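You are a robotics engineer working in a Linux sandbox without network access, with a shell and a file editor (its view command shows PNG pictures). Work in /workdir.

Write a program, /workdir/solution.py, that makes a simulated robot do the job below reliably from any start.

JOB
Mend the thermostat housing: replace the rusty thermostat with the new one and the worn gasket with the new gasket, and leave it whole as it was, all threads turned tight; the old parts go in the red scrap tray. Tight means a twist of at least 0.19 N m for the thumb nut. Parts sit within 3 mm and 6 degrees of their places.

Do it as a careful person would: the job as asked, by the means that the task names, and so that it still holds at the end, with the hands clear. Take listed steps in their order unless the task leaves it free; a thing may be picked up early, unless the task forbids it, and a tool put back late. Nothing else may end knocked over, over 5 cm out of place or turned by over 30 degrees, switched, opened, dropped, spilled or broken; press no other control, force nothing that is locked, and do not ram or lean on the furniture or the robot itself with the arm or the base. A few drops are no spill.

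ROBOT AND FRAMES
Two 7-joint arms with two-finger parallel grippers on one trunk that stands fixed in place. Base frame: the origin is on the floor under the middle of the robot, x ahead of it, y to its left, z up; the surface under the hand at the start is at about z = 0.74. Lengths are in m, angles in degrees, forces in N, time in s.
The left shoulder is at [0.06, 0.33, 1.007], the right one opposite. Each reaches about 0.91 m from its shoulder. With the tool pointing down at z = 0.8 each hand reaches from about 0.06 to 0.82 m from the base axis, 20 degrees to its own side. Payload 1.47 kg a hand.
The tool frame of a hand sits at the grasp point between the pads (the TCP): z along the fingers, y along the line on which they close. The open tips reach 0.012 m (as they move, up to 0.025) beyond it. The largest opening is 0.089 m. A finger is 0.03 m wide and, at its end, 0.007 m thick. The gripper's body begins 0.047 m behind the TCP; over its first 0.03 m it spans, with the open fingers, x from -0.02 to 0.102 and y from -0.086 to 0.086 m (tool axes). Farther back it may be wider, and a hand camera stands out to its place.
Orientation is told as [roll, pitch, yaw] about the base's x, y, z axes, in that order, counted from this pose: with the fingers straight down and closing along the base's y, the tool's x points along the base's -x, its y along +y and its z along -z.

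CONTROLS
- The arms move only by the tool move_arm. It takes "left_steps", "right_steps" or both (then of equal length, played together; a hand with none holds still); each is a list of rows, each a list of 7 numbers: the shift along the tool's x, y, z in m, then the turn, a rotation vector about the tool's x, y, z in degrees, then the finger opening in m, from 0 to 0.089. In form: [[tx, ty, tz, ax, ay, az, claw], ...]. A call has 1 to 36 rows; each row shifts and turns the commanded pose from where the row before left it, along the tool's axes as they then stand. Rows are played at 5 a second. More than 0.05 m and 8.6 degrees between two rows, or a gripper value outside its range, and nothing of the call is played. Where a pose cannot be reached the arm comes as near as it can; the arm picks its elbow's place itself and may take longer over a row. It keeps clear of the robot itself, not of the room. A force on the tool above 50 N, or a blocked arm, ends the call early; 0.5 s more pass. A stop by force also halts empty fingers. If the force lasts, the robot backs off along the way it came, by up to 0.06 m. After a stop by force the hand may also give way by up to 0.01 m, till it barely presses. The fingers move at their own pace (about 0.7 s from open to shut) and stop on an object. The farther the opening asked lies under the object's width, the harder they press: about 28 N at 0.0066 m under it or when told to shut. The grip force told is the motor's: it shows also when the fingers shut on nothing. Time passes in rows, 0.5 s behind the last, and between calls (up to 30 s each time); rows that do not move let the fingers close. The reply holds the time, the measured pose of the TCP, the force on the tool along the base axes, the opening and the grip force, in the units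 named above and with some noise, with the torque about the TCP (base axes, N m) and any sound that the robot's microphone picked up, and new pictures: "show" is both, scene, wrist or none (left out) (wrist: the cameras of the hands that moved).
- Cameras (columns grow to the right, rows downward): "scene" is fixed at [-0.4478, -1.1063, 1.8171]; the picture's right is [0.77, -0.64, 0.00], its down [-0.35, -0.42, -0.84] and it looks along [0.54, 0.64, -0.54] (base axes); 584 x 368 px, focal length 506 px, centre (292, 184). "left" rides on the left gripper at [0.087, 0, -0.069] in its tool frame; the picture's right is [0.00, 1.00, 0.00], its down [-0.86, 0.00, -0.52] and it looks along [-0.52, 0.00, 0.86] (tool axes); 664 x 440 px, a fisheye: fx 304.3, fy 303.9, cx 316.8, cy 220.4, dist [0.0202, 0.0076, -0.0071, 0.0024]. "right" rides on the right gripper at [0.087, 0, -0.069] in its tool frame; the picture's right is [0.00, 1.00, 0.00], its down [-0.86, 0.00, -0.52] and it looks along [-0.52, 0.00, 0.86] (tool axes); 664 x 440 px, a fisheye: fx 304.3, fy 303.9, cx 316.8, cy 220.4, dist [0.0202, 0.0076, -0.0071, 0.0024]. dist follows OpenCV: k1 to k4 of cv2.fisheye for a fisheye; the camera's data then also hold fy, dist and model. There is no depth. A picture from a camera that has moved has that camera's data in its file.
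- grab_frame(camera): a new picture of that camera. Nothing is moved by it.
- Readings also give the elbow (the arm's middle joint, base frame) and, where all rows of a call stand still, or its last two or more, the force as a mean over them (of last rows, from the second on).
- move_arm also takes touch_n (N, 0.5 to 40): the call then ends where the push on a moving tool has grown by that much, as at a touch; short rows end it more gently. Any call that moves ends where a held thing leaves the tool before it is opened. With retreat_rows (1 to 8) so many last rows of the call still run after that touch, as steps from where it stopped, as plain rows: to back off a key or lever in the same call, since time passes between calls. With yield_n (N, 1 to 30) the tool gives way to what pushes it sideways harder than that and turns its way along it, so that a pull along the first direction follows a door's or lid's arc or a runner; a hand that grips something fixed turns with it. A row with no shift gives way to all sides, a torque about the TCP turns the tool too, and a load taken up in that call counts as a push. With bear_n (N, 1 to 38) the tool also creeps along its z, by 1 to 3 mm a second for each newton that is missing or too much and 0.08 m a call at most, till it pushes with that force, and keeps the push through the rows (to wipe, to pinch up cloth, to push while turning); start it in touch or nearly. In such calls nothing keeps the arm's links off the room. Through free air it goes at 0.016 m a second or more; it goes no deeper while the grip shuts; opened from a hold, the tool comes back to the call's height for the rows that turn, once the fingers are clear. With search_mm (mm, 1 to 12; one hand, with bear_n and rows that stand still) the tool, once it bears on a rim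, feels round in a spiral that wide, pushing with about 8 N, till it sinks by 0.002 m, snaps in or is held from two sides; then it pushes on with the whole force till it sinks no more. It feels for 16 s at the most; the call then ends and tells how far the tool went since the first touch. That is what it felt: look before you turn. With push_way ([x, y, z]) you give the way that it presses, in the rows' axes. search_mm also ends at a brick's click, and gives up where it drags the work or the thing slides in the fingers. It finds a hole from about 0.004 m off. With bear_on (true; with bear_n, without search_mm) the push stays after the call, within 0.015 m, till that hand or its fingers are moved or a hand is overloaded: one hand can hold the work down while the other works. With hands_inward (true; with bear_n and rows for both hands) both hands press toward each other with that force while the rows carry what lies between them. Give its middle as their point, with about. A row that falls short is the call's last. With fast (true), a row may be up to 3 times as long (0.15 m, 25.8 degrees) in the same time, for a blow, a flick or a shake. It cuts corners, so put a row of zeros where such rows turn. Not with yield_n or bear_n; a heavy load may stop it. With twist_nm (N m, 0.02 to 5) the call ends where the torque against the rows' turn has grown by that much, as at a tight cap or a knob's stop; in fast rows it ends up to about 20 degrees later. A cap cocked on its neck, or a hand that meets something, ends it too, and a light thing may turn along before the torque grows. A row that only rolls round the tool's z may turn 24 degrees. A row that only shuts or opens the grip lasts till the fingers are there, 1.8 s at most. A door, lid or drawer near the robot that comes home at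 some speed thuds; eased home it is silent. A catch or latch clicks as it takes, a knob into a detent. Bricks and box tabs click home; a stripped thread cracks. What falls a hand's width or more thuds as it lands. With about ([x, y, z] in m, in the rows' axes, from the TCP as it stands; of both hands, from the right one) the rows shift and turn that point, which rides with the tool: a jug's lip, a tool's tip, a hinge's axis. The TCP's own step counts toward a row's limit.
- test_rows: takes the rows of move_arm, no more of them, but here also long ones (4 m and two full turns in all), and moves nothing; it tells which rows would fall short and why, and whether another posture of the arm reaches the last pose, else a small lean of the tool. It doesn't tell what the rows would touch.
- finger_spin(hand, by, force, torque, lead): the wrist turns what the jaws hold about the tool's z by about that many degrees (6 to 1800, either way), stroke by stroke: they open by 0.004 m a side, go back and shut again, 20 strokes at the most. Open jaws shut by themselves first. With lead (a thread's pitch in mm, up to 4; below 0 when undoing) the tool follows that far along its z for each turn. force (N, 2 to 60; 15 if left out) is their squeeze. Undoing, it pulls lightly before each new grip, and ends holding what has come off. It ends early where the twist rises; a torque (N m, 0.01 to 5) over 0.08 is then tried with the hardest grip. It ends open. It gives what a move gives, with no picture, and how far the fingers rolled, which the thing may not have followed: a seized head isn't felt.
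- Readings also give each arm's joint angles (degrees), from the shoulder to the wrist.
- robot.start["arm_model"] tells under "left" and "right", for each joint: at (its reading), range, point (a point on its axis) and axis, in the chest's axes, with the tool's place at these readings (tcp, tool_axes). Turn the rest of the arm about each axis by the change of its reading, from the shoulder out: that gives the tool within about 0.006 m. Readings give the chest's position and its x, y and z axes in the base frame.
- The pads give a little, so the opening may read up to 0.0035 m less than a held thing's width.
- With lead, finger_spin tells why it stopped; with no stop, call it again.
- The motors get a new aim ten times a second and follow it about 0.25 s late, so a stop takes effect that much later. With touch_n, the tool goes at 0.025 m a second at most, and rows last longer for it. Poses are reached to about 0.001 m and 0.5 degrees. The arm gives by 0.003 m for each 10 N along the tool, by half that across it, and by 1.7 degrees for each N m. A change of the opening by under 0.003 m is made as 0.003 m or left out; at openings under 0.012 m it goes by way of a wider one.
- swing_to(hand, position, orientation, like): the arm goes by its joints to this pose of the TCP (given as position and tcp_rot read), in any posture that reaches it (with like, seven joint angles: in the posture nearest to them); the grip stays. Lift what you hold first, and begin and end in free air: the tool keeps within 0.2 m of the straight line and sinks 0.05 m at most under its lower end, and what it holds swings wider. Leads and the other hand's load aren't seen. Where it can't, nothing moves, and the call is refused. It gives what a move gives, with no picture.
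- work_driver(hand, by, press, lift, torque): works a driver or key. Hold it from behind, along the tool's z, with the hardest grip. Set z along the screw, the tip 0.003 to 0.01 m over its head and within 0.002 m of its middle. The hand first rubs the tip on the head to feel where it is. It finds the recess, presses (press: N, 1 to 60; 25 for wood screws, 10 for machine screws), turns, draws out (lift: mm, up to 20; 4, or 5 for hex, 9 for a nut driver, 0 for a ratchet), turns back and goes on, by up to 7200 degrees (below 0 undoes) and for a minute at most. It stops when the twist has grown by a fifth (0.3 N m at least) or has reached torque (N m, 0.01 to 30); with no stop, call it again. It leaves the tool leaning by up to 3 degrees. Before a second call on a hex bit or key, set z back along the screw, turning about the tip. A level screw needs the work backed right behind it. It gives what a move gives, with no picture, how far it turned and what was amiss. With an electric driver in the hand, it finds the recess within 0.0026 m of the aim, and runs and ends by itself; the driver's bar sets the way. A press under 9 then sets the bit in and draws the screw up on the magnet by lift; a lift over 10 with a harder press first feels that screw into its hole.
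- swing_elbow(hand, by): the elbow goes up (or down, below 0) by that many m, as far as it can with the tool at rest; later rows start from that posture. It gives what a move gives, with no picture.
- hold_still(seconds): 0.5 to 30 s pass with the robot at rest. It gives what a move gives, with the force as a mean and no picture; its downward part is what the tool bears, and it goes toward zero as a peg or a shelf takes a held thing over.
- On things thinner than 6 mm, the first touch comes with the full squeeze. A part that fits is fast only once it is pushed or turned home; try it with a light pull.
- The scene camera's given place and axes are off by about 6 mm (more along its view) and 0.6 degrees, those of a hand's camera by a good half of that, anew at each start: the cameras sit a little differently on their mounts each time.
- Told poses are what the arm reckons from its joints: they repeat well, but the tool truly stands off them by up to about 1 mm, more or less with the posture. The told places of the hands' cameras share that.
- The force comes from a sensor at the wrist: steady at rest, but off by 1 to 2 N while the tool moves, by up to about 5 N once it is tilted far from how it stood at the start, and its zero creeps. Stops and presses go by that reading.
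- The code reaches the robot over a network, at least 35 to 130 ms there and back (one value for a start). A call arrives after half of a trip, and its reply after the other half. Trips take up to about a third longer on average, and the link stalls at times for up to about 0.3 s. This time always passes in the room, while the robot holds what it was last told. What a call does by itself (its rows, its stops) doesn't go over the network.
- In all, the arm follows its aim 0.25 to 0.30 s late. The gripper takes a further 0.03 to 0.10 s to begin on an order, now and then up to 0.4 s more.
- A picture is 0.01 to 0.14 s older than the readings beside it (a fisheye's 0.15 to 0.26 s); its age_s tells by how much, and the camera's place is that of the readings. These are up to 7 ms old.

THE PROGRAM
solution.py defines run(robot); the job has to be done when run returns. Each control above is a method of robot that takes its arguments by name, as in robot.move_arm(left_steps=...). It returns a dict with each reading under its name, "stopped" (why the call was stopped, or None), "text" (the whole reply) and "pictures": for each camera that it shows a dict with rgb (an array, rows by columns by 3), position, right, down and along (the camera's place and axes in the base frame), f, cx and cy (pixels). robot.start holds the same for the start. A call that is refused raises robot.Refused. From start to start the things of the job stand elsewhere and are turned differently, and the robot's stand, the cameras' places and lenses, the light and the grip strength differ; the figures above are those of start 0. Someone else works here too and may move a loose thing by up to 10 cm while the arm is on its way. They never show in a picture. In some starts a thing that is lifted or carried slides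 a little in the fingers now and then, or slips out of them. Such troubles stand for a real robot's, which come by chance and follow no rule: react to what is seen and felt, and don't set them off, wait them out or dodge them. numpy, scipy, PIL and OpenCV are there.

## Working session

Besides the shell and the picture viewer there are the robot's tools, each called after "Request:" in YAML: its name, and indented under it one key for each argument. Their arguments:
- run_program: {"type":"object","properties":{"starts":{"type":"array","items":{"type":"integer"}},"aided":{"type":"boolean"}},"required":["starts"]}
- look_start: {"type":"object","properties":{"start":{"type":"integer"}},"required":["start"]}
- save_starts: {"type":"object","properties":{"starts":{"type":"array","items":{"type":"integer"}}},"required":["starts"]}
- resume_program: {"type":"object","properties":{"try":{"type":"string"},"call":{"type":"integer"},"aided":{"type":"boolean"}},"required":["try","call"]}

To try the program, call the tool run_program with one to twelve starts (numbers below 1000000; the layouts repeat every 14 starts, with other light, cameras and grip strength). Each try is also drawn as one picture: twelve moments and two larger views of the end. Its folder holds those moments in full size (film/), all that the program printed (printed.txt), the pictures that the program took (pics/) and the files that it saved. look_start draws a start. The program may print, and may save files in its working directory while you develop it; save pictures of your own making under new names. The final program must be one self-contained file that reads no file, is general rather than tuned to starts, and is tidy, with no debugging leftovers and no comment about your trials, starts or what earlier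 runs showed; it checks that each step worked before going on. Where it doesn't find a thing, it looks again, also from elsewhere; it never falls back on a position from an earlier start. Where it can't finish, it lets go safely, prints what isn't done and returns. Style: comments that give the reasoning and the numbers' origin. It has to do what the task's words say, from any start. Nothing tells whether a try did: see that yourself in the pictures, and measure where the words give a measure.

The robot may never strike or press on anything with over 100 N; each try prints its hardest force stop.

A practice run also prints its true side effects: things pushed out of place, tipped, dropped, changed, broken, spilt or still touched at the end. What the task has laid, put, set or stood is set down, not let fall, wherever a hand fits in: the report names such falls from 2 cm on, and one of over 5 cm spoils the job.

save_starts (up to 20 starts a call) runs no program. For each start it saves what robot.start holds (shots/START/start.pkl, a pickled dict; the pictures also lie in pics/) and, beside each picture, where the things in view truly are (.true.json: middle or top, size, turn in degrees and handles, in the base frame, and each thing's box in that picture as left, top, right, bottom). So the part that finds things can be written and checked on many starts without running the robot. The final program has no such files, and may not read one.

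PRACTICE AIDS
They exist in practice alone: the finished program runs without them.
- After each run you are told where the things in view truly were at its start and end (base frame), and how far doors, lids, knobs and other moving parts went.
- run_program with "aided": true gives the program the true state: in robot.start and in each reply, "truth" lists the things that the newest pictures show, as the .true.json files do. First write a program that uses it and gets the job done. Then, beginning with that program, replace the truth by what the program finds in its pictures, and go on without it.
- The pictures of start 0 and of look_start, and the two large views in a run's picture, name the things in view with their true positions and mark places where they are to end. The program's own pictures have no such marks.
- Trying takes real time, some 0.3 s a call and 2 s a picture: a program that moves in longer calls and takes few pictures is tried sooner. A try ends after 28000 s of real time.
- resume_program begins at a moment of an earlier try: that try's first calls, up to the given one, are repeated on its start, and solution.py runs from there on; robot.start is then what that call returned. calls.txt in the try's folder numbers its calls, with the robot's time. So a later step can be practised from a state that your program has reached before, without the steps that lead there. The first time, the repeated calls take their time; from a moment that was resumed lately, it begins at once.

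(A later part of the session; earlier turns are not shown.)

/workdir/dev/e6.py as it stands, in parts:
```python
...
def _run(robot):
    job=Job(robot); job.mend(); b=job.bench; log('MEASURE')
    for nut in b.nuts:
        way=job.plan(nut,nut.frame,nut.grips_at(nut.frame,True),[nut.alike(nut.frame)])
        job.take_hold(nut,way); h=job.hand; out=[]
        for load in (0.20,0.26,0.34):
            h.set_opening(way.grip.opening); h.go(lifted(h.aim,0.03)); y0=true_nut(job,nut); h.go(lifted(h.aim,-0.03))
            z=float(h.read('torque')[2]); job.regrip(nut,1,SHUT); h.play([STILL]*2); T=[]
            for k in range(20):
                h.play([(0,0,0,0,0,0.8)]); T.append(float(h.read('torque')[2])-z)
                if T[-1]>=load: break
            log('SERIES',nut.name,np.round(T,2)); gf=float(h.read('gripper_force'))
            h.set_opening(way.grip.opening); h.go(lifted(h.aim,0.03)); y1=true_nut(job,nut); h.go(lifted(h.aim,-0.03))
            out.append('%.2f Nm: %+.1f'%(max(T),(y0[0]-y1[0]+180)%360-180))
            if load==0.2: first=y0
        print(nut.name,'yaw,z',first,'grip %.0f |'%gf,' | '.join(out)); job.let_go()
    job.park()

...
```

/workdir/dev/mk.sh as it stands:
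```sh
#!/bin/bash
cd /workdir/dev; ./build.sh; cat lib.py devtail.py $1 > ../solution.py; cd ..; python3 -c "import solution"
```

Request:
run_program:
  starts: [312,313,314,315,316,317,318,319,320,321,322,323]
  aided: true

```text
start 312: the program ran to its end; ended at 890 s after 537 calls; force stops 0; side effects: none; picture: runs/037_start312/film.png
truly, at the start (base frame, m): new thermostat middle [0.485, 0.088, 0.763], turned -166.0 degrees; new gasket middle [0.628, -0.265, 0.757], turned -63.0 degrees; water outlet middle [0.6, 0.17, 0.855], turned -90.0 degrees; thumb nut middle [0.595, 0.224, 0.834], turned -90.0 degrees; thumb nut middle [0.595, 0.116, 0.834], turned -90.0 degrees; worn gasket middle [0.595, 0.17, 0.81], turned -90.0 degrees; red scrap tray top [0.562, 0.42, 0.744], turned -50.0 degrees; drilled block middle [0.575, -0.04, 0.756], turned -90.0 degrees; belt pulley middle [0.467, -0.23, 0.749], turned -92.0 degrees; ribbed board middle [0.652, -0.212, 0.748], turned -67.0 degrees
truly, at the end (base frame, m): new gasket middle [0.596, 0.17, 0.81], turned -90.0 degrees; water outlet middle [0.6, 0.17, 0.855], turned -90.0 degrees; thumb nut middle [0.595, 0.224, 0.834], turned -10.0 degrees; thumb nut middle [0.595, 0.116, 0.834], turned 15.0 degrees; rusty thermostat middle [0.494, 0.454, 0.767], turned -81.0 degrees; worn gasket middle [0.581, 0.399, 0.75], turned -50.0 degrees; red scrap tray top [0.562, 0.42, 0.744], turned -50.0 degrees; red scrap tray middle [0.562, 0.42, 0.752], turned -50.0 degrees; belt pulley middle [0.467, -0.23, 0.749], turned -92.0 degrees
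  tighten left thumb nut 0.31
  tighten right thumb nut 0.31
  tighten left thumb nut 0.32
  tighten right thumb nut 0.31
The housing is mended.
left thumb nut yaw,z (-7.0, 834.0) grip 28 | 0.23 Nm: +1.0 | 0.29 Nm: +1.0 | 0.38 Nm: +1.0
right thumb nut yaw,z (16.0, 834.0) grip 28 | 0.30 Nm: +0.0 | 0.32 Nm: +0.0 | 0.35 Nm: +1.0

start 313: the program ran to its end; ended at 880 s after 547 calls; force stops 0; side effects: none; picture: runs/037_start313/film.png
truly, at the start (base frame, m): new thermostat middle [0.611, -0.225, 0.763], turned -79.0 degrees; new gasket middle [0.596, -0.473, 0.757], turned 90.0 degrees; water outlet middle [0.55, -0.03, 0.855], turned -90.0 degrees; thumb nut middle [0.545, 0.024, 0.834], turned -90.0 degrees; thumb nut middle [0.545, -0.084, 0.834], turned -90.0 degrees; worn gasket middle [0.545, -0.03, 0.81], turned -90.0 degrees; red scrap tray top [0.61, 0.244, 0.744], turned -72.0 degrees; drilled block middle [0.525, -0.24, 0.756], turned -90.0 degrees
truly, at the end (base frame, m): new gasket middle [0.545, -0.03, 0.81], turned 90.0 degrees; water outlet middle [0.55, -0.03, 0.855], turned -90.0 degrees; thumb nut middle [0.545, 0.024, 0.834], turned 53.0 degrees; thumb nut middle [0.545, -0.084, 0.834], turned 94.0 degrees; rusty thermostat middle [0.603, 0.169, 0.767], turned -72.0 degrees; worn gasket middle [0.602, 0.27, 0.75], turned 108.0 degrees; red scrap tray top [0.61, 0.244, 0.744], turned -72.0 degrees; belt pulley middle [0.417, -0.43, 0.749], turned -92.0 degrees; ribbed board middle [0.555, -0.416, 0.748], turned -60.0 degrees
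  tighten left thumb nut 0.33
  tighten right thumb nut 0.30
  tighten left thumb nut 0.31
  tighten right thumb nut 0.30
The housing is mended.
left thumb nut yaw,z (57.0, 834.0) grip 28 | 0.27 Nm: +0.0 | 0.35 Nm: +0.0 | 0.32 Nm: +4.0
right thumb nut yaw,z (98.0, 834.0) grip 28 | 0.26 Nm: +0.0 | 0.27 Nm: +1.0 | 0.30 Nm: +3.0

start 314: the program ran to its end; ended at 1090 s after 616 calls; force stops 0; side effects: none; picture: runs/037_start314/film.png
truly, at the start (base frame, m): new thermostat middle [0.466, 0.053, 0.763], turned 147.0 degrees; new gasket middle [0.678, -0.242, 0.757], turned 103.0 degrees; water outlet middle [0.65, 0.17, 0.855], turned -90.0 degrees; thumb nut middle [0.645, 0.224, 0.834], turned -90.0 degrees; thumb nut middle [0.645, 0.116, 0.834], turned -90.0 degrees; worn gasket middle [0.645, 0.17, 0.81], turned -90.0 degrees; red scrap tray top [0.751, 0.452, 0.744], turned -121.0 degrees; belt pulley middle [0.517, -0.23, 0.749], turned -92.0 degrees
truly, at the end (base frame, m): new gasket middle [0.645, 0.169, 0.81], turned 90.0 degrees; water outlet middle [0.65, 0.17, 0.855], turned -90.0 degrees; thumb nut middle [0.645, 0.224, 0.834], turned -12.0 degrees; thumb nut middle [0.645, 0.116, 0.834], turned 114.0 degrees; rusty thermostat middle [0.76, 0.527, 0.767], turned -1.0 degrees; worn gasket middle [0.744, 0.426, 0.75], turned -121.0 degrees; red scrap tray top [0.751, 0.452, 0.744], turned -121.0 degrees
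new gasket: it has been moved; trying again
  tighten left thumb nut 0.32
  tighten right thumb nut 0.33
  tighten left thumb nut 0.32
  tighten right thumb nut 0.34
The housing is mended.
left thumb nut yaw,z (-10.0, 834.0) grip 28 | 0.21 Nm: +0.0 | 0.26 Nm: +1.0 | 0.36 Nm: +1.0
right thumb nut yaw,z (118.0, 834.0) grip 28 | 0.20 Nm: +0.0 | 0.27 Nm: +2.0 | 0.30 Nm: +2.0

start 315: the program ran to its end; ended at 1060 s after 594 calls; force stops 0; side effects: none; picture: runs/037_start315/film.png
truly, at the start (base frame, m): new thermostat middle [0.501, 0.038, 0.763], turned 118.0 degrees; new gasket middle [0.761, -0.246, 0.757], turned 158.0 degrees; water outlet middle [0.65, 0.17, 0.855], turned -90.0 degrees; thumb nut middle [0.645, 0.224, 0.834], turned -90.0 degrees; thumb nut middle [0.645, 0.116, 0.834], turned -90.0 degrees; worn gasket middle [0.645, 0.17, 0.81], turned -90.0 degrees; red scrap tray top [0.76, 0.404, 0.744], turned -112.0 degrees; belt pulley middle [0.517, -0.23, 0.749], turned -92.0 degrees; drilled block middle [0.625, -0.04, 0.756], turned -90.0 degrees
truly, at the end (base frame, m): new gasket middle [0.645, 0.17, 0.81], turned -90.0 degrees; water outlet middle [0.65, 0.171, 0.855], turned -90.0 degrees; thumb nut middle [0.645, 0.224, 0.834], turned -83.0 degrees; thumb nut middle [0.645, 0.116, 0.834], turned -7.0 degrees; rusty thermostat middle [0.758, 0.483, 0.767], turned -22.0 degrees; worn gasket middle [0.757, 0.373, 0.75], turned -112.0 degrees; red scrap tray top [0.76, 0.404, 0.744], turned -112.0 degrees
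new gasket: it has been moved; trying again
  tighten left thumb nut 0.31
  tighten right thumb nut 0.31
  tighten left thumb nut 0.30
  tighten right thumb nut 0.32
The housing is mended.
left thumb nut yaw,z (-81.0, 834.0) grip 22 | 0.25 Nm: +1.0 | 0.26 Nm: +0.0 | 0.34 Nm: +1.0
right thumb nut yaw,z (-4.0, 834.0) grip 22 | 0.35 Nm: +0.0 | 0.32 Nm: +0.0 | 0.34 Nm: +3.0

start 316: the program ran to its end; ended at 1061 s after 576 calls; force stops 0; side effects: none; picture: runs/037_start316/film.png
truly, at the start (base frame, m): new thermostat middle [0.41, -0.083, 0.763], turned -2.0 degrees; new gasket middle [0.734, -0.363, 0.755], turned -59.0 degrees; water outlet middle [0.6, 0.07, 0.855], turned -90.0 degrees; thumb nut middle [0.595, 0.124, 0.834], turned -90.0 degrees; thumb nut middle [0.595, 0.016, 0.834], turned -90.0 degrees; worn gasket middle [0.595, 0.07, 0.81], turned -90.0 degrees; red scrap tray top [0.602, 0.318, 0.744], turned -77.0 degrees; drilled block middle [0.575, -0.14, 0.756], turned -90.0 degrees; belt pulley middle [0.467, -0.33, 0.749], turned -92.0 degrees
truly, at the end (base frame, m): new gasket middle [0.594, 0.07, 0.81], turned -90.0 degrees; water outlet middle [0.6, 0.07, 0.855], turned -90.0 degrees; thumb nut middle [0.595, 0.124, 0.834], turned 8.0 degrees; thumb nut middle [0.595, 0.016, 0.834], turned 57.0 degrees; rusty thermostat middle [0.589, 0.244, 0.767], turned -77.0 degrees; worn gasket middle [0.597, 0.345, 0.75], turned -76.0 degrees; belt pulley middle [0.467, -0.33, 0.749], turned -92.0 degrees
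new gasket: it slipped out of the fingers; trying again
new gasket: it slipped out of the fingers; trying again
  tighten left thumb nut 0.31
  tighten right thumb nut 0.31
  tighten left thumb nut 0.32
  tighten right thumb nut 0.31
The housing is mended.
left thumb nut yaw,z (9.0, 834.0) grip 22 | 0.25 Nm: +0.0 | 0.26 Nm: +0.0 | 0.35 Nm: +1.0
right thumb nut yaw,z (60.0, 834.0) grip 22 | 0.25 Nm: +0.0 | 0.27 Nm: +1.0 | 0.28 Nm: +2.0

start 317: the program ran to its end; ended at 1059 s after 672 calls; force stops 0; side effects: none; picture: runs/037_start317/film.png
truly, at the start (base frame, m): new thermostat middle [0.485, -0.355, 0.763], turned 122.0 degrees; new gasket middle [0.542, -0.5, 0.762], turned 105.0 degrees; water outlet middle [0.6, -0.03, 0.855], turned -90.0 degrees; thumb nut middle [0.595, 0.024, 0.834], turned -90.0 degrees; thumb nut middle [0.595, -0.084, 0.834], turned -90.0 degrees; worn gasket middle [0.595, -0.03, 0.81], turned -90.0 degrees; red scrap tray top [0.664, 0.199, 0.744], turned -54.0 degrees; drilled block middle [0.575, -0.24, 0.756], turned -90.0 degrees; belt pulley middle [0.495, -0.5, 0.749], turned -69.0 degrees
truly, at the end (base frame, m): new gasket middle [0.596, -0.03, 0.81], turned 90.0 degrees; water outlet middle [0.6, -0.03, 0.855], turned -90.0 degrees; thumb nut middle [0.595, 0.024, 0.834], turned 70.0 degrees; thumb nut middle [0.595, -0.084, 0.834], turned -35.0 degrees; rusty thermostat middle [0.68, 0.126, 0.767], turned -84.0 degrees; worn gasket middle [0.649, 0.222, 0.75], turned -54.0 degrees; red scrap tray top [0.664, 0.199, 0.744], turned -54.0 degrees; belt pulley middle [0.494, -0.498, 0.749], turned -69.0 degrees; ribbed board middle [0.597, -0.427, 0.748], turned -66.0 degrees
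  tighten left thumb nut 0.29
  tighten right thumb nut 0.27
  tighten left thumb nut 0.28
  tighten right thumb nut 0.28
The housing is mended.
left thumb nut yaw,z (72.0, 834.0) grip 21 | 0.24 Nm: +0.0 | 0.26 Nm: +0.0 | 0.28 Nm: +2.0
right thumb nut yaw,z (-32.0, 834.0) grip 21 | 0.23 Nm: +1.0 | 0.26 Nm: +1.0 | 0.25 Nm: +1.0

start 318: the program ran to its end; ended at 935 s after 549 calls; force stops 0; side effects: none; picture: runs/037_start318/film.png
truly, at the start (base frame, m): new thermostat middle [0.799, 0.015, 0.763], turned 4.0 degrees; new gasket middle [0.737, -0.276, 0.762], turned -70.0 degrees; water outlet middle [0.7, 0.12, 0.855], turned -90.0 degrees; thumb nut middle [0.695, 0.174, 0.834], turned -90.0 degrees; thumb nut middle [0.695, 0.066, 0.834], turned -90.0 degrees; worn gasket middle [0.695, 0.12, 0.81], turned -90.0 degrees; red scrap tray top [0.638, 0.387, 0.744], turned -100.0 degrees
truly, at the end (base frame, m): new gasket middle [0.696, 0.119, 0.81], turned 90.0 degrees; water outlet middle [0.7, 0.121, 0.855], turned -90.0 degrees; thumb nut middle [0.695, 0.174, 0.834], turned -114.0 degrees; thumb nut middle [0.695, 0.066, 0.834], turned 54.0 degrees; rusty thermostat middle [0.655, 0.312, 0.767], turned -69.0 degrees; worn gasket middle [0.645, 0.415, 0.75], turned -100.0 degrees; red scrap tray top [0.638, 0.387, 0.744], turned -100.0 degrees
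new thermostat: it has been moved; trying again
  tighten left thumb nut 0.37
  tighten right thumb nut 0.33
  tighten left thumb nut 0.42
  tighten right thumb nut 0.31
The housing is mended.
left thumb nut yaw,z (-113.0, 834.0) grip 28 | 0.20 Nm: +0.0 | 0.31 Nm: +0.0 | 0.36 Nm: +1.0
right thumb nut yaw,z (56.0, 834.0) grip 28 | 0.22 Nm: +0.0 | 0.29 Nm: +0.0 | 0.36 Nm: +2.0

start 319: the program ran to its end; ended at 858 s after 505 calls; force stops 0; side effects: none; picture: runs/037_start319/film.png
truly, at the start (base frame, m): new thermostat middle [0.426, -0.1, 0.763], turned -71.0 degrees; new gasket middle [0.556, -0.389, 0.757], turned 34.0 degrees; water outlet middle [0.6, 0.02, 0.855], turned -90.0 degrees; thumb nut middle [0.595, 0.074, 0.834], turned -90.0 degrees; thumb nut middle [0.595, -0.034, 0.834], turned -90.0 degrees; worn gasket middle [0.595, 0.02, 0.81], turned -90.0 degrees; red scrap tray top [0.484, 0.298, 0.744], turned -59.0 degrees; red scrap tray middle [0.484, 0.298, 0.752], turned -59.0 degrees; drilled block middle [0.575, -0.19, 0.756], turned -90.0 degrees
truly, at the end (base frame, m): new gasket middle [0.595, 0.02, 0.81], turned 90.0 degrees; water outlet middle [0.6, 0.021, 0.855], turned -90.0 degrees; thumb nut middle [0.595, 0.074, 0.834], turned 3.0 degrees; thumb nut middle [0.595, -0.034, 0.834], turned -1.0 degrees; rusty thermostat middle [0.474, 0.374, 0.767], turned -89.0 degrees; worn gasket middle [0.493, 0.272, 0.75], turned -59.0 degrees; red scrap tray top [0.484, 0.298, 0.744], turned -59.0 degrees; belt pulley middle [0.467, -0.38, 0.749], turned -92.0 degrees; red scrap tray middle [0.484, 0.298, 0.752], turned -59.0 degrees
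  tighten left thumb nut 0.33
  tighten right thumb nut 0.31
  tighten left thumb nut 0.31
  tighten right thumb nut 0.37
The housing is mended.
left thumb nut yaw,z (5.0, 834.0) grip 28 | 0.23 Nm: +0.0 | 0.27 Nm: +1.0 | 0.39 Nm: +2.0
right thumb nut yaw,z (0.0, 834.0) grip 28 | 0.32 Nm: +0.0 | 0.31 Nm: +0.0 | 0.37 Nm: +1.0

start 320: the program ran to its end; ended at 915 s after 557 calls; force stops 0; side effects: none; picture: runs/037_start320/film.png
truly, at the start (base frame, m): new thermostat middle [0.449, 0.012, 0.763], turned -144.0 degrees; new gasket middle [0.802, -0.242, 0.757], turned 39.0 degrees; water outlet middle [0.7, 0.17, 0.855], turned -90.0 degrees; thumb nut middle [0.695, 0.224, 0.834], turned -90.0 degrees; thumb nut middle [0.695, 0.116, 0.834], turned -90.0 degrees; worn gasket middle [0.695, 0.17, 0.81], turned -90.0 degrees; red scrap tray top [0.643, 0.434, 0.744], turned -104.0 degrees
truly, at the end (base frame, m): new gasket middle [0.695, 0.169, 0.81], turned 90.0 degrees; water outlet middle [0.7, 0.17, 0.855], turned -90.0 degrees; thumb nut middle [0.695, 0.224, 0.834], turned -104.0 degrees; thumb nut middle [0.695, 0.116, 0.834], turned 27.0 degrees; rusty thermostat middle [0.691, 0.495, 0.767], turned -74.0 degrees; worn gasket middle [0.644, 0.404, 0.75], turned -104.0 degrees; red scrap tray top [0.643, 0.434, 0.744], turned -104.0 degrees
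  tighten left thumb nut 0.34
  tighten right thumb nut 0.32
  tighten left thumb nut 0.33
  tighten right thumb nut 0.34
The housing is mended.
left thumb nut yaw,z (-101.0, 834.0) grip 28 | 0.28 Nm: +0.0 | 0.27 Nm: +1.0 | 0.37 Nm: +2.0
right thumb nut yaw,z (30.0, 834.0) grip 28 | 0.22 Nm: +0.0 | 0.30 Nm: +0.0 | 0.33 Nm: +3.0

start 321: the program ran to its end; ended at 1045 s after 633 calls; force stops 0; side effects: none; picture: runs/037_start321/film.png
truly, at the start (base frame, m): new thermostat middle [0.501, -0.192, 0.763], turned -157.0 degrees; new gasket middle [0.612, -0.436, 0.758], turned 137.0 degrees; water outlet middle [0.65, -0.03, 0.855], turned -90.0 degrees; thumb nut middle [0.645, 0.024, 0.834], turned -90.0 degrees; thumb nut middle [0.645, -0.084, 0.834], turned -90.0 degrees; worn gasket middle [0.645, -0.03, 0.81], turned -90.0 degrees; red scrap tray top [0.575, 0.235, 0.744], turned -75.0 degrees
truly, at the end (base frame, m): new thermostat middle [0.644, -0.029, 0.798], turned -91.0 degrees; new gasket middle [0.645, -0.029, 0.81], turned 90.0 degrees; water outlet middle [0.65, -0.03, 0.855], turned -90.0 degrees; thumb nut middle [0.645, 0.024, 0.834], turned 83.0 degrees; thumb nut middle [0.645, -0.084, 0.834], turned 54.0 degrees; rusty thermostat middle [0.586, 0.31, 0.767], turned -106.0 degrees; worn gasket middle [0.584, 0.207, 0.75], turned -75.0 degrees; red scrap tray top [0.575, 0.235, 0.744], turned -75.0 degrees; belt pulley middle [0.517, -0.43, 0.749], turned -92.0 degrees
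new thermostat: the fingers missed it; trying again
  tighten left thumb nut 0.32
  tighten right thumb nut 0.31
  tighten left thumb nut 0.32
  tighten right thumb nut 0.34
The housing is mended.
left thumb nut yaw,z (86.0, 834.0) grip 27 | 0.23 Nm: +1.0 | 0.30 Nm: +1.0 | 0.29 Nm: +1.0
right thumb nut yaw,z (57.0, 834.0) grip 28 | 0.26 Nm: +0.0 | 0.27 Nm: +1.0 | 0.34 Nm: +2.0

start 322: the program ran to its end; ended at 932 s after 523 calls; force stops 0; side effects: none; picture: runs/037_start322/film.png
truly, at the start (base frame, m): new thermostat middle [0.439, -0.057, 0.763], turned 178.0 degrees; new gasket middle [0.487, -0.345, 0.746], turned -150.0 degrees; water outlet middle [0.65, 0.12, 0.855], turned -90.0 degrees; thumb nut middle [0.645, 0.174, 0.834], turned -90.0 degrees; thumb nut middle [0.645, 0.066, 0.834], turned -90.0 degrees; worn gasket middle [0.645, 0.12, 0.81], turned -90.0 degrees; red scrap tray top [0.567, 0.419, 0.744], turned -60.0 degrees
truly, at the end (base frame, m): new gasket middle [0.645, 0.119, 0.81], turned 90.0 degrees; water outlet middle [0.65, 0.12, 0.855], turned -90.0 degrees; thumb nut middle [0.645, 0.174, 0.834], turned -6.0 degrees; thumb nut middle [0.645, 0.066, 0.834], turned 88.0 degrees; rusty thermostat middle [0.532, 0.481, 0.767], turned -90.0 degrees; worn gasket middle [0.581, 0.395, 0.75], turned -62.0 degrees; red scrap tray top [0.567, 0.419, 0.744], turned -60.0 degrees; belt pulley middle [0.393, -0.318, 0.749], turned -71.0 degrees; red scrap tray middle [0.567, 0.419, 0.752], turned -60.0 degrees; ribbed board middle [0.499, -0.25, 0.748], turned -69.0 degrees
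rusty thermostat: the rusty thermostat is not where it was; trying again
  tighten left thumb nut 0.32
  tighten right thumb nut 0.32
  tighten left thumb nut 0.32
  tighten right thumb nut 0.32
The housing is mended.
left thumb nut yaw,z (-5.0, 834.0) grip 28 | 0.27 Nm: +0.0 | 0.36 Nm: +0.0 | 0.38 Nm: +1.0
right thumb nut yaw,z (91.0, 834.0) grip 28 | 0.26 Nm: +0.0 | 0.29 Nm: +1.0 | 0.35 Nm: +2.0

start 323: the program ran to its end; ended at 881 s after 521 calls; force stops 0; side effects: none; picture: runs/037_start323/film.png
truly, at the start (base frame, m): new thermostat middle [0.668, -0.269, 0.763], turned -130.0 degrees; new gasket middle [0.605, -0.451, 0.758], turned 163.0 degrees; water outlet middle [0.6, -0.03, 0.855], turned -90.0 degrees; thumb nut middle [0.595, 0.024, 0.834], turned -90.0 degrees; thumb nut middle [0.595, -0.084, 0.834], turned -90.0 degrees; worn gasket middle [0.595, -0.03, 0.81], turned -90.0 degrees; red scrap tray top [0.586, 0.217, 0.744], turned -69.0 degrees; drilled block middle [0.575, -0.24, 0.756], turned -90.0 degrees; belt pulley middle [0.467, -0.43, 0.749], turned -92.0 degrees; red scrap tray middle [0.586, 0.217, 0.752], turned -69.0 degrees; ribbed board middle [0.597, -0.393, 0.748], turned -92.0 degrees
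truly, at the end (base frame, m): new gasket middle [0.595, -0.029, 0.81], turned 90.0 degrees; water outlet middle [0.6, -0.03, 0.855], turned -90.0 degrees; thumb nut middle [0.595, 0.024, 0.834], turned 57.0 degrees; thumb nut middle [0.595, -0.084, 0.834], turned 147.0 degrees; rusty thermostat middle [0.639, 0.163, 0.767], turned -70.0 degrees; worn gasket middle [0.576, 0.243, 0.75], turned -69.0 degrees; red scrap tray top [0.586, 0.217, 0.744], turned -69.0 degrees; belt pulley middle [0.467, -0.43, 0.749], turned -92.0 degrees
  tighten left thumb nut 0.32
  tighten right thumb nut 0.33
  tighten left thumb nut 0.33
  tighten right thumb nut 0.32
The housing is mended.
left thumb nut yaw,z (58.0, 834.0) grip 28 | 0.23 Nm: +0.0 | 0.27 Nm: +0.0 | 0.34 Nm: +1.0
right thumb nut yaw,z (149.0, 834.0) grip 28 | 0.26 Nm: +0.0 | 0.27 Nm: +1.0 | 0.34 Nm: +1.0
```

```bash
cd /workdir/dev; sed -e 's/job.mend();/job.survey();/' e6.py > e7.py; ./mk.sh e7.py
```

```text
(no output)
```

Request:
run_program:
  starts: [312,313,316,317,320,322]
  aided: true

```text
start 312: the program ran to its end; ended at 178 s after 166 calls; force stops 0; side effects: none; picture: runs/038_start312/film.png
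truly, at the start (base frame, m): new thermostat middle [0.485, 0.088, 0.763], turned -166.0 degrees; new gasket middle [0.628, -0.265, 0.757], turned -63.0 degrees; water outlet middle [0.6, 0.17, 0.855], turned -90.0 degrees; thumb nut middle [0.595, 0.224, 0.834], turned -90.0 degrees; thumb nut middle [0.595, 0.116, 0.834], turned -90.0 degrees; worn gasket middle [0.595, 0.17, 0.81], turned -90.0 degrees; red scrap tray top [0.562, 0.42, 0.744], turned -50.0 degrees; drilled block middle [0.575, -0.04, 0.756], turned -90.0 degrees; belt pulley middle [0.467, -0.23, 0.749], turned -92.0 degrees; ribbed board middle [0.652, -0.212, 0.748], turned -67.0 degrees
truly, at the end (base frame, m): new thermostat middle [0.485, 0.088, 0.763], turned -166.0 degrees; new gasket middle [0.628, -0.265, 0.757], turned -63.0 degrees; water outlet middle [0.6, 0.17, 0.855], turned -90.0 degrees; thumb nut middle [0.595, 0.224, 0.834], turned -105.0 degrees; thumb nut middle [0.595, 0.116, 0.834], turned -104.0 degrees; worn gasket middle [0.595, 0.17, 0.81], turned -90.0 degrees; red scrap tray top [0.562, 0.42, 0.744], turned -50.0 degrees; red scrap tray middle [0.562, 0.42, 0.752], turned -50.0 degrees; belt pulley middle [0.467, -0.23, 0.749], turned -92.0 degrees
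left thumb nut yaw,z (-90.0, 834.0) grip 28 | 0.21 Nm: +8.0 | 0.24 Nm: +4.0 | 0.27 Nm: +3.0
right thumb nut yaw,z (-90.0, 834.0) grip 28 | 0.21 Nm: +9.0 | 0.28 Nm: +3.0 | 0.34 Nm: +2.0

start 313: the program ran to its end; ended at 181 s after 172 calls; force stops 0; side effects: none; picture: runs/038_start313/film.png
truly, at the start (base frame, m): new thermostat middle [0.611, -0.225, 0.763], turned -79.0 degrees; new gasket middle [0.596, -0.473, 0.757], turned 90.0 degrees; water outlet middle [0.55, -0.03, 0.855], turned -90.0 degrees; thumb nut middle [0.545, 0.024, 0.834], turned -90.0 degrees; thumb nut middle [0.545, -0.084, 0.834], turned -90.0 degrees; worn gasket middle [0.545, -0.03, 0.81], turned -90.0 degrees; red scrap tray top [0.61, 0.244, 0.744], turned -72.0 degrees; drilled block middle [0.525, -0.24, 0.756], turned -90.0 degrees
truly, at the end (base frame, m): new thermostat middle [0.611, -0.225, 0.763], turned -79.0 degrees; new gasket middle [0.596, -0.473, 0.757], turned 90.0 degrees; water outlet middle [0.55, -0.03, 0.855], turned -90.0 degrees; thumb nut middle [0.545, 0.024, 0.834], turned -105.0 degrees; thumb nut middle [0.545, -0.084, 0.834], turned -105.0 degrees; worn gasket middle [0.545, -0.03, 0.81], turned -90.0 degrees; red scrap tray top [0.61, 0.244, 0.744], turned -72.0 degrees; belt pulley middle [0.417, -0.43, 0.749], turned -92.0 degrees; ribbed board middle [0.555, -0.416, 0.748], turned -60.0 degrees
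left thumb nut yaw,z (-90.0, 834.0) grip 28 | 0.21 Nm: +9.0 | 0.27 Nm: +2.0 | 0.28 Nm: +4.0
right thumb nut yaw,z (-90.0, 834.0) grip 28 | 0.22 Nm: +11.0 | 0.27 Nm: +1.0 | 0.34 Nm: +3.0

start 316: the program ran to its end; ended at 182 s after 171 calls; force stops 0; side effects: none; picture: runs/038_start316/film.png
truly, at the start (base frame, m): new thermostat middle [0.41, -0.083, 0.763], turned -2.0 degrees; new gasket middle [0.734, -0.363, 0.755], turned -59.0 degrees; water outlet middle [0.6, 0.07, 0.855], turned -90.0 degrees; thumb nut middle [0.595, 0.124, 0.834], turned -90.0 degrees; thumb nut middle [0.595, 0.016, 0.834], turned -90.0 degrees; worn gasket middle [0.595, 0.07, 0.81], turned -90.0 degrees; red scrap tray top [0.602, 0.318, 0.744], turned -77.0 degrees; drilled block middle [0.575, -0.14, 0.756], turned -90.0 degrees; belt pulley middle [0.467, -0.33, 0.749], turned -92.0 degrees
truly, at the end (base frame, m): new thermostat middle [0.41, -0.083, 0.763], turned -2.0 degrees; new gasket middle [0.734, -0.363, 0.755], turned -59.0 degrees; water outlet middle [0.6, 0.07, 0.855], turned -90.0 degrees; thumb nut middle [0.595, 0.124, 0.834], turned -106.0 degrees; thumb nut middle [0.595, 0.016, 0.834], turned -105.0 degrees; worn gasket middle [0.595, 0.07, 0.81], turned -90.0 degrees; red scrap tray top [0.602, 0.318, 0.744], turned -77.0 degrees; belt pulley middle [0.467, -0.33, 0.749], turned -92.0 degrees
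left thumb nut yaw,z (-90.0, 834.0) grip 22 | 0.21 Nm: +9.0 | 0.30 Nm: +3.0 | 0.37 Nm: +4.0
right thumb nut yaw,z (-90.0, 834.0) grip 22 | 0.22 Nm: +8.0 | 0.26 Nm: +3.0 | 0.30 Nm: +4.0

start 317: the program ran to its end; ended at 206 s after 192 calls; force stops 0; side effects: none; picture: runs/038_start317/film.png
truly, at the start (base frame, m): new thermostat middle [0.485, -0.355, 0.763], turned 122.0 degrees; new gasket middle [0.542, -0.5, 0.762], turned 105.0 degrees; water outlet middle [0.6, -0.03, 0.855], turned -90.0 degrees; thumb nut middle [0.595, 0.024, 0.834], turned -90.0 degrees; thumb nut middle [0.595, -0.084, 0.834], turned -90.0 degrees; worn gasket middle [0.595, -0.03, 0.81], turned -90.0 degrees; red scrap tray top [0.664, 0.199, 0.744], turned -54.0 degrees; drilled block middle [0.575, -0.24, 0.756], turned -90.0 degrees; belt pulley middle [0.495, -0.5, 0.749], turned -69.0 degrees
truly, at the end (base frame, m): new thermostat middle [0.485, -0.355, 0.763], turned 122.0 degrees; new gasket middle [0.542, -0.5, 0.762], turned 105.0 degrees; water outlet middle [0.6, -0.03, 0.855], turned -90.0 degrees; thumb nut middle [0.595, 0.024, 0.834], turned -104.0 degrees; thumb nut middle [0.595, -0.084, 0.834], turned -104.0 degrees; worn gasket middle [0.595, -0.03, 0.81], turned -90.0 degrees; red scrap tray top [0.664, 0.199, 0.744], turned -54.0 degrees; belt pulley middle [0.495, -0.5, 0.749], turned -69.0 degrees; ribbed board middle [0.597, -0.427, 0.748], turned -66.0 degrees
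left thumb nut yaw,z (-90.0, 834.0) grip 21 | 0.20 Nm: +6.0 | 0.22 Nm: +4.0 | 0.27 Nm: +4.0
right thumb nut yaw,z (-90.0, 834.0) grip 21 | 0.20 Nm: +9.0 | 0.26 Nm: +3.0 | 0.29 Nm: +2.0

start 320: the program ran to its end; ended at 162 s after 144 calls; force stops 0; side effects: none; picture: runs/038_start320/film.png
truly, at the start (base frame, m): new thermostat middle [0.449, 0.012, 0.763], turned -144.0 degrees; new gasket middle [0.802, -0.242, 0.757], turned 39.0 degrees; water outlet middle [0.7, 0.17, 0.855], turned -90.0 degrees; thumb nut middle [0.695, 0.224, 0.834], turned -90.0 degrees; thumb nut middle [0.695, 0.116, 0.834], turned -90.0 degrees; worn gasket middle [0.695, 0.17, 0.81], turned -90.0 degrees; red scrap tray top [0.643, 0.434, 0.744], turned -104.0 degrees
truly, at the end (base frame, m): new thermostat middle [0.449, 0.012, 0.763], turned -144.0 degrees; new gasket middle [0.802, -0.242, 0.757], turned 39.0 degrees; water outlet middle [0.7, 0.17, 0.855], turned -90.0 degrees; thumb nut middle [0.695, 0.224, 0.834], turned -104.0 degrees; thumb nut middle [0.695, 0.116, 0.834], turned -104.0 degrees; worn gasket middle [0.695, 0.17, 0.81], turned -90.0 degrees; red scrap tray top [0.643, 0.434, 0.744], turned -104.0 degrees
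left thumb nut yaw,z (-90.0, 834.0) grip 28 | 0.20 Nm: +8.0 | 0.26 Nm: +3.0 | 0.34 Nm: +3.0
right thumb nut yaw,z (-90.0, 834.0) grip 28 | 0.23 Nm: +8.0 | 0.27 Nm: +4.0 | 0.36 Nm: +2.0

start 322: the program ran to its end; ended at 170 s after 153 calls; force stops 0; side effects: none; picture: runs/038_start322/film.png
truly, at the start (base frame, m): new thermostat middle [0.439, -0.057, 0.763], turned 178.0 degrees; new gasket middle [0.487, -0.345, 0.746], turned -150.0 degrees; water outlet middle [0.65, 0.12, 0.855], turned -90.0 degrees; thumb nut middle [0.645, 0.174, 0.834], turned -90.0 degrees; thumb nut middle [0.645, 0.066, 0.834], turned -90.0 degrees; worn gasket middle [0.645, 0.12, 0.81], turned -90.0 degrees; red scrap tray top [0.567, 0.419, 0.744], turned -60.0 degrees
truly, at the end (base frame, m): new thermostat middle [0.439, -0.057, 0.763], turned 178.0 degrees; new gasket middle [0.487, -0.345, 0.746], turned -150.0 degrees; water outlet middle [0.65, 0.12, 0.855], turned -90.0 degrees; thumb nut middle [0.645, 0.174, 0.834], turned -107.0 degrees; thumb nut middle [0.645, 0.066, 0.834], turned -106.0 degrees; worn gasket middle [0.645, 0.12, 0.81], turned -90.0 degrees; red scrap tray top [0.567, 0.419, 0.744], turned -60.0 degrees; belt pulley middle [0.393, -0.318, 0.749], turned -71.0 degrees; red scrap tray middle [0.567, 0.419, 0.752], turned -60.0 degrees; ribbed board middle [0.499, -0.25, 0.748], turned -69.0 degrees
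left thumb nut yaw,z (-90.0, 834.0) grip 28 | 0.24 Nm: +10.0 | 0.28 Nm: +3.0 | 0.33 Nm: +4.0
right thumb nut yaw,z (-90.0, 834.0) grip 28 | 0.23 Nm: +10.0 | 0.29 Nm: +2.0 | 0.37 Nm: +4.0
```

```bash
cd /workdir/dev; cp -r src src_bak6; sed -i 's/^SALT,MOST,P_HIGH,P_LOW=.*/SALT,MOST,P_HIGH,P_LOW=3,3,0.35,0.25/' e4.py; ./mk.sh e4.py
```

```text
(no output)
```

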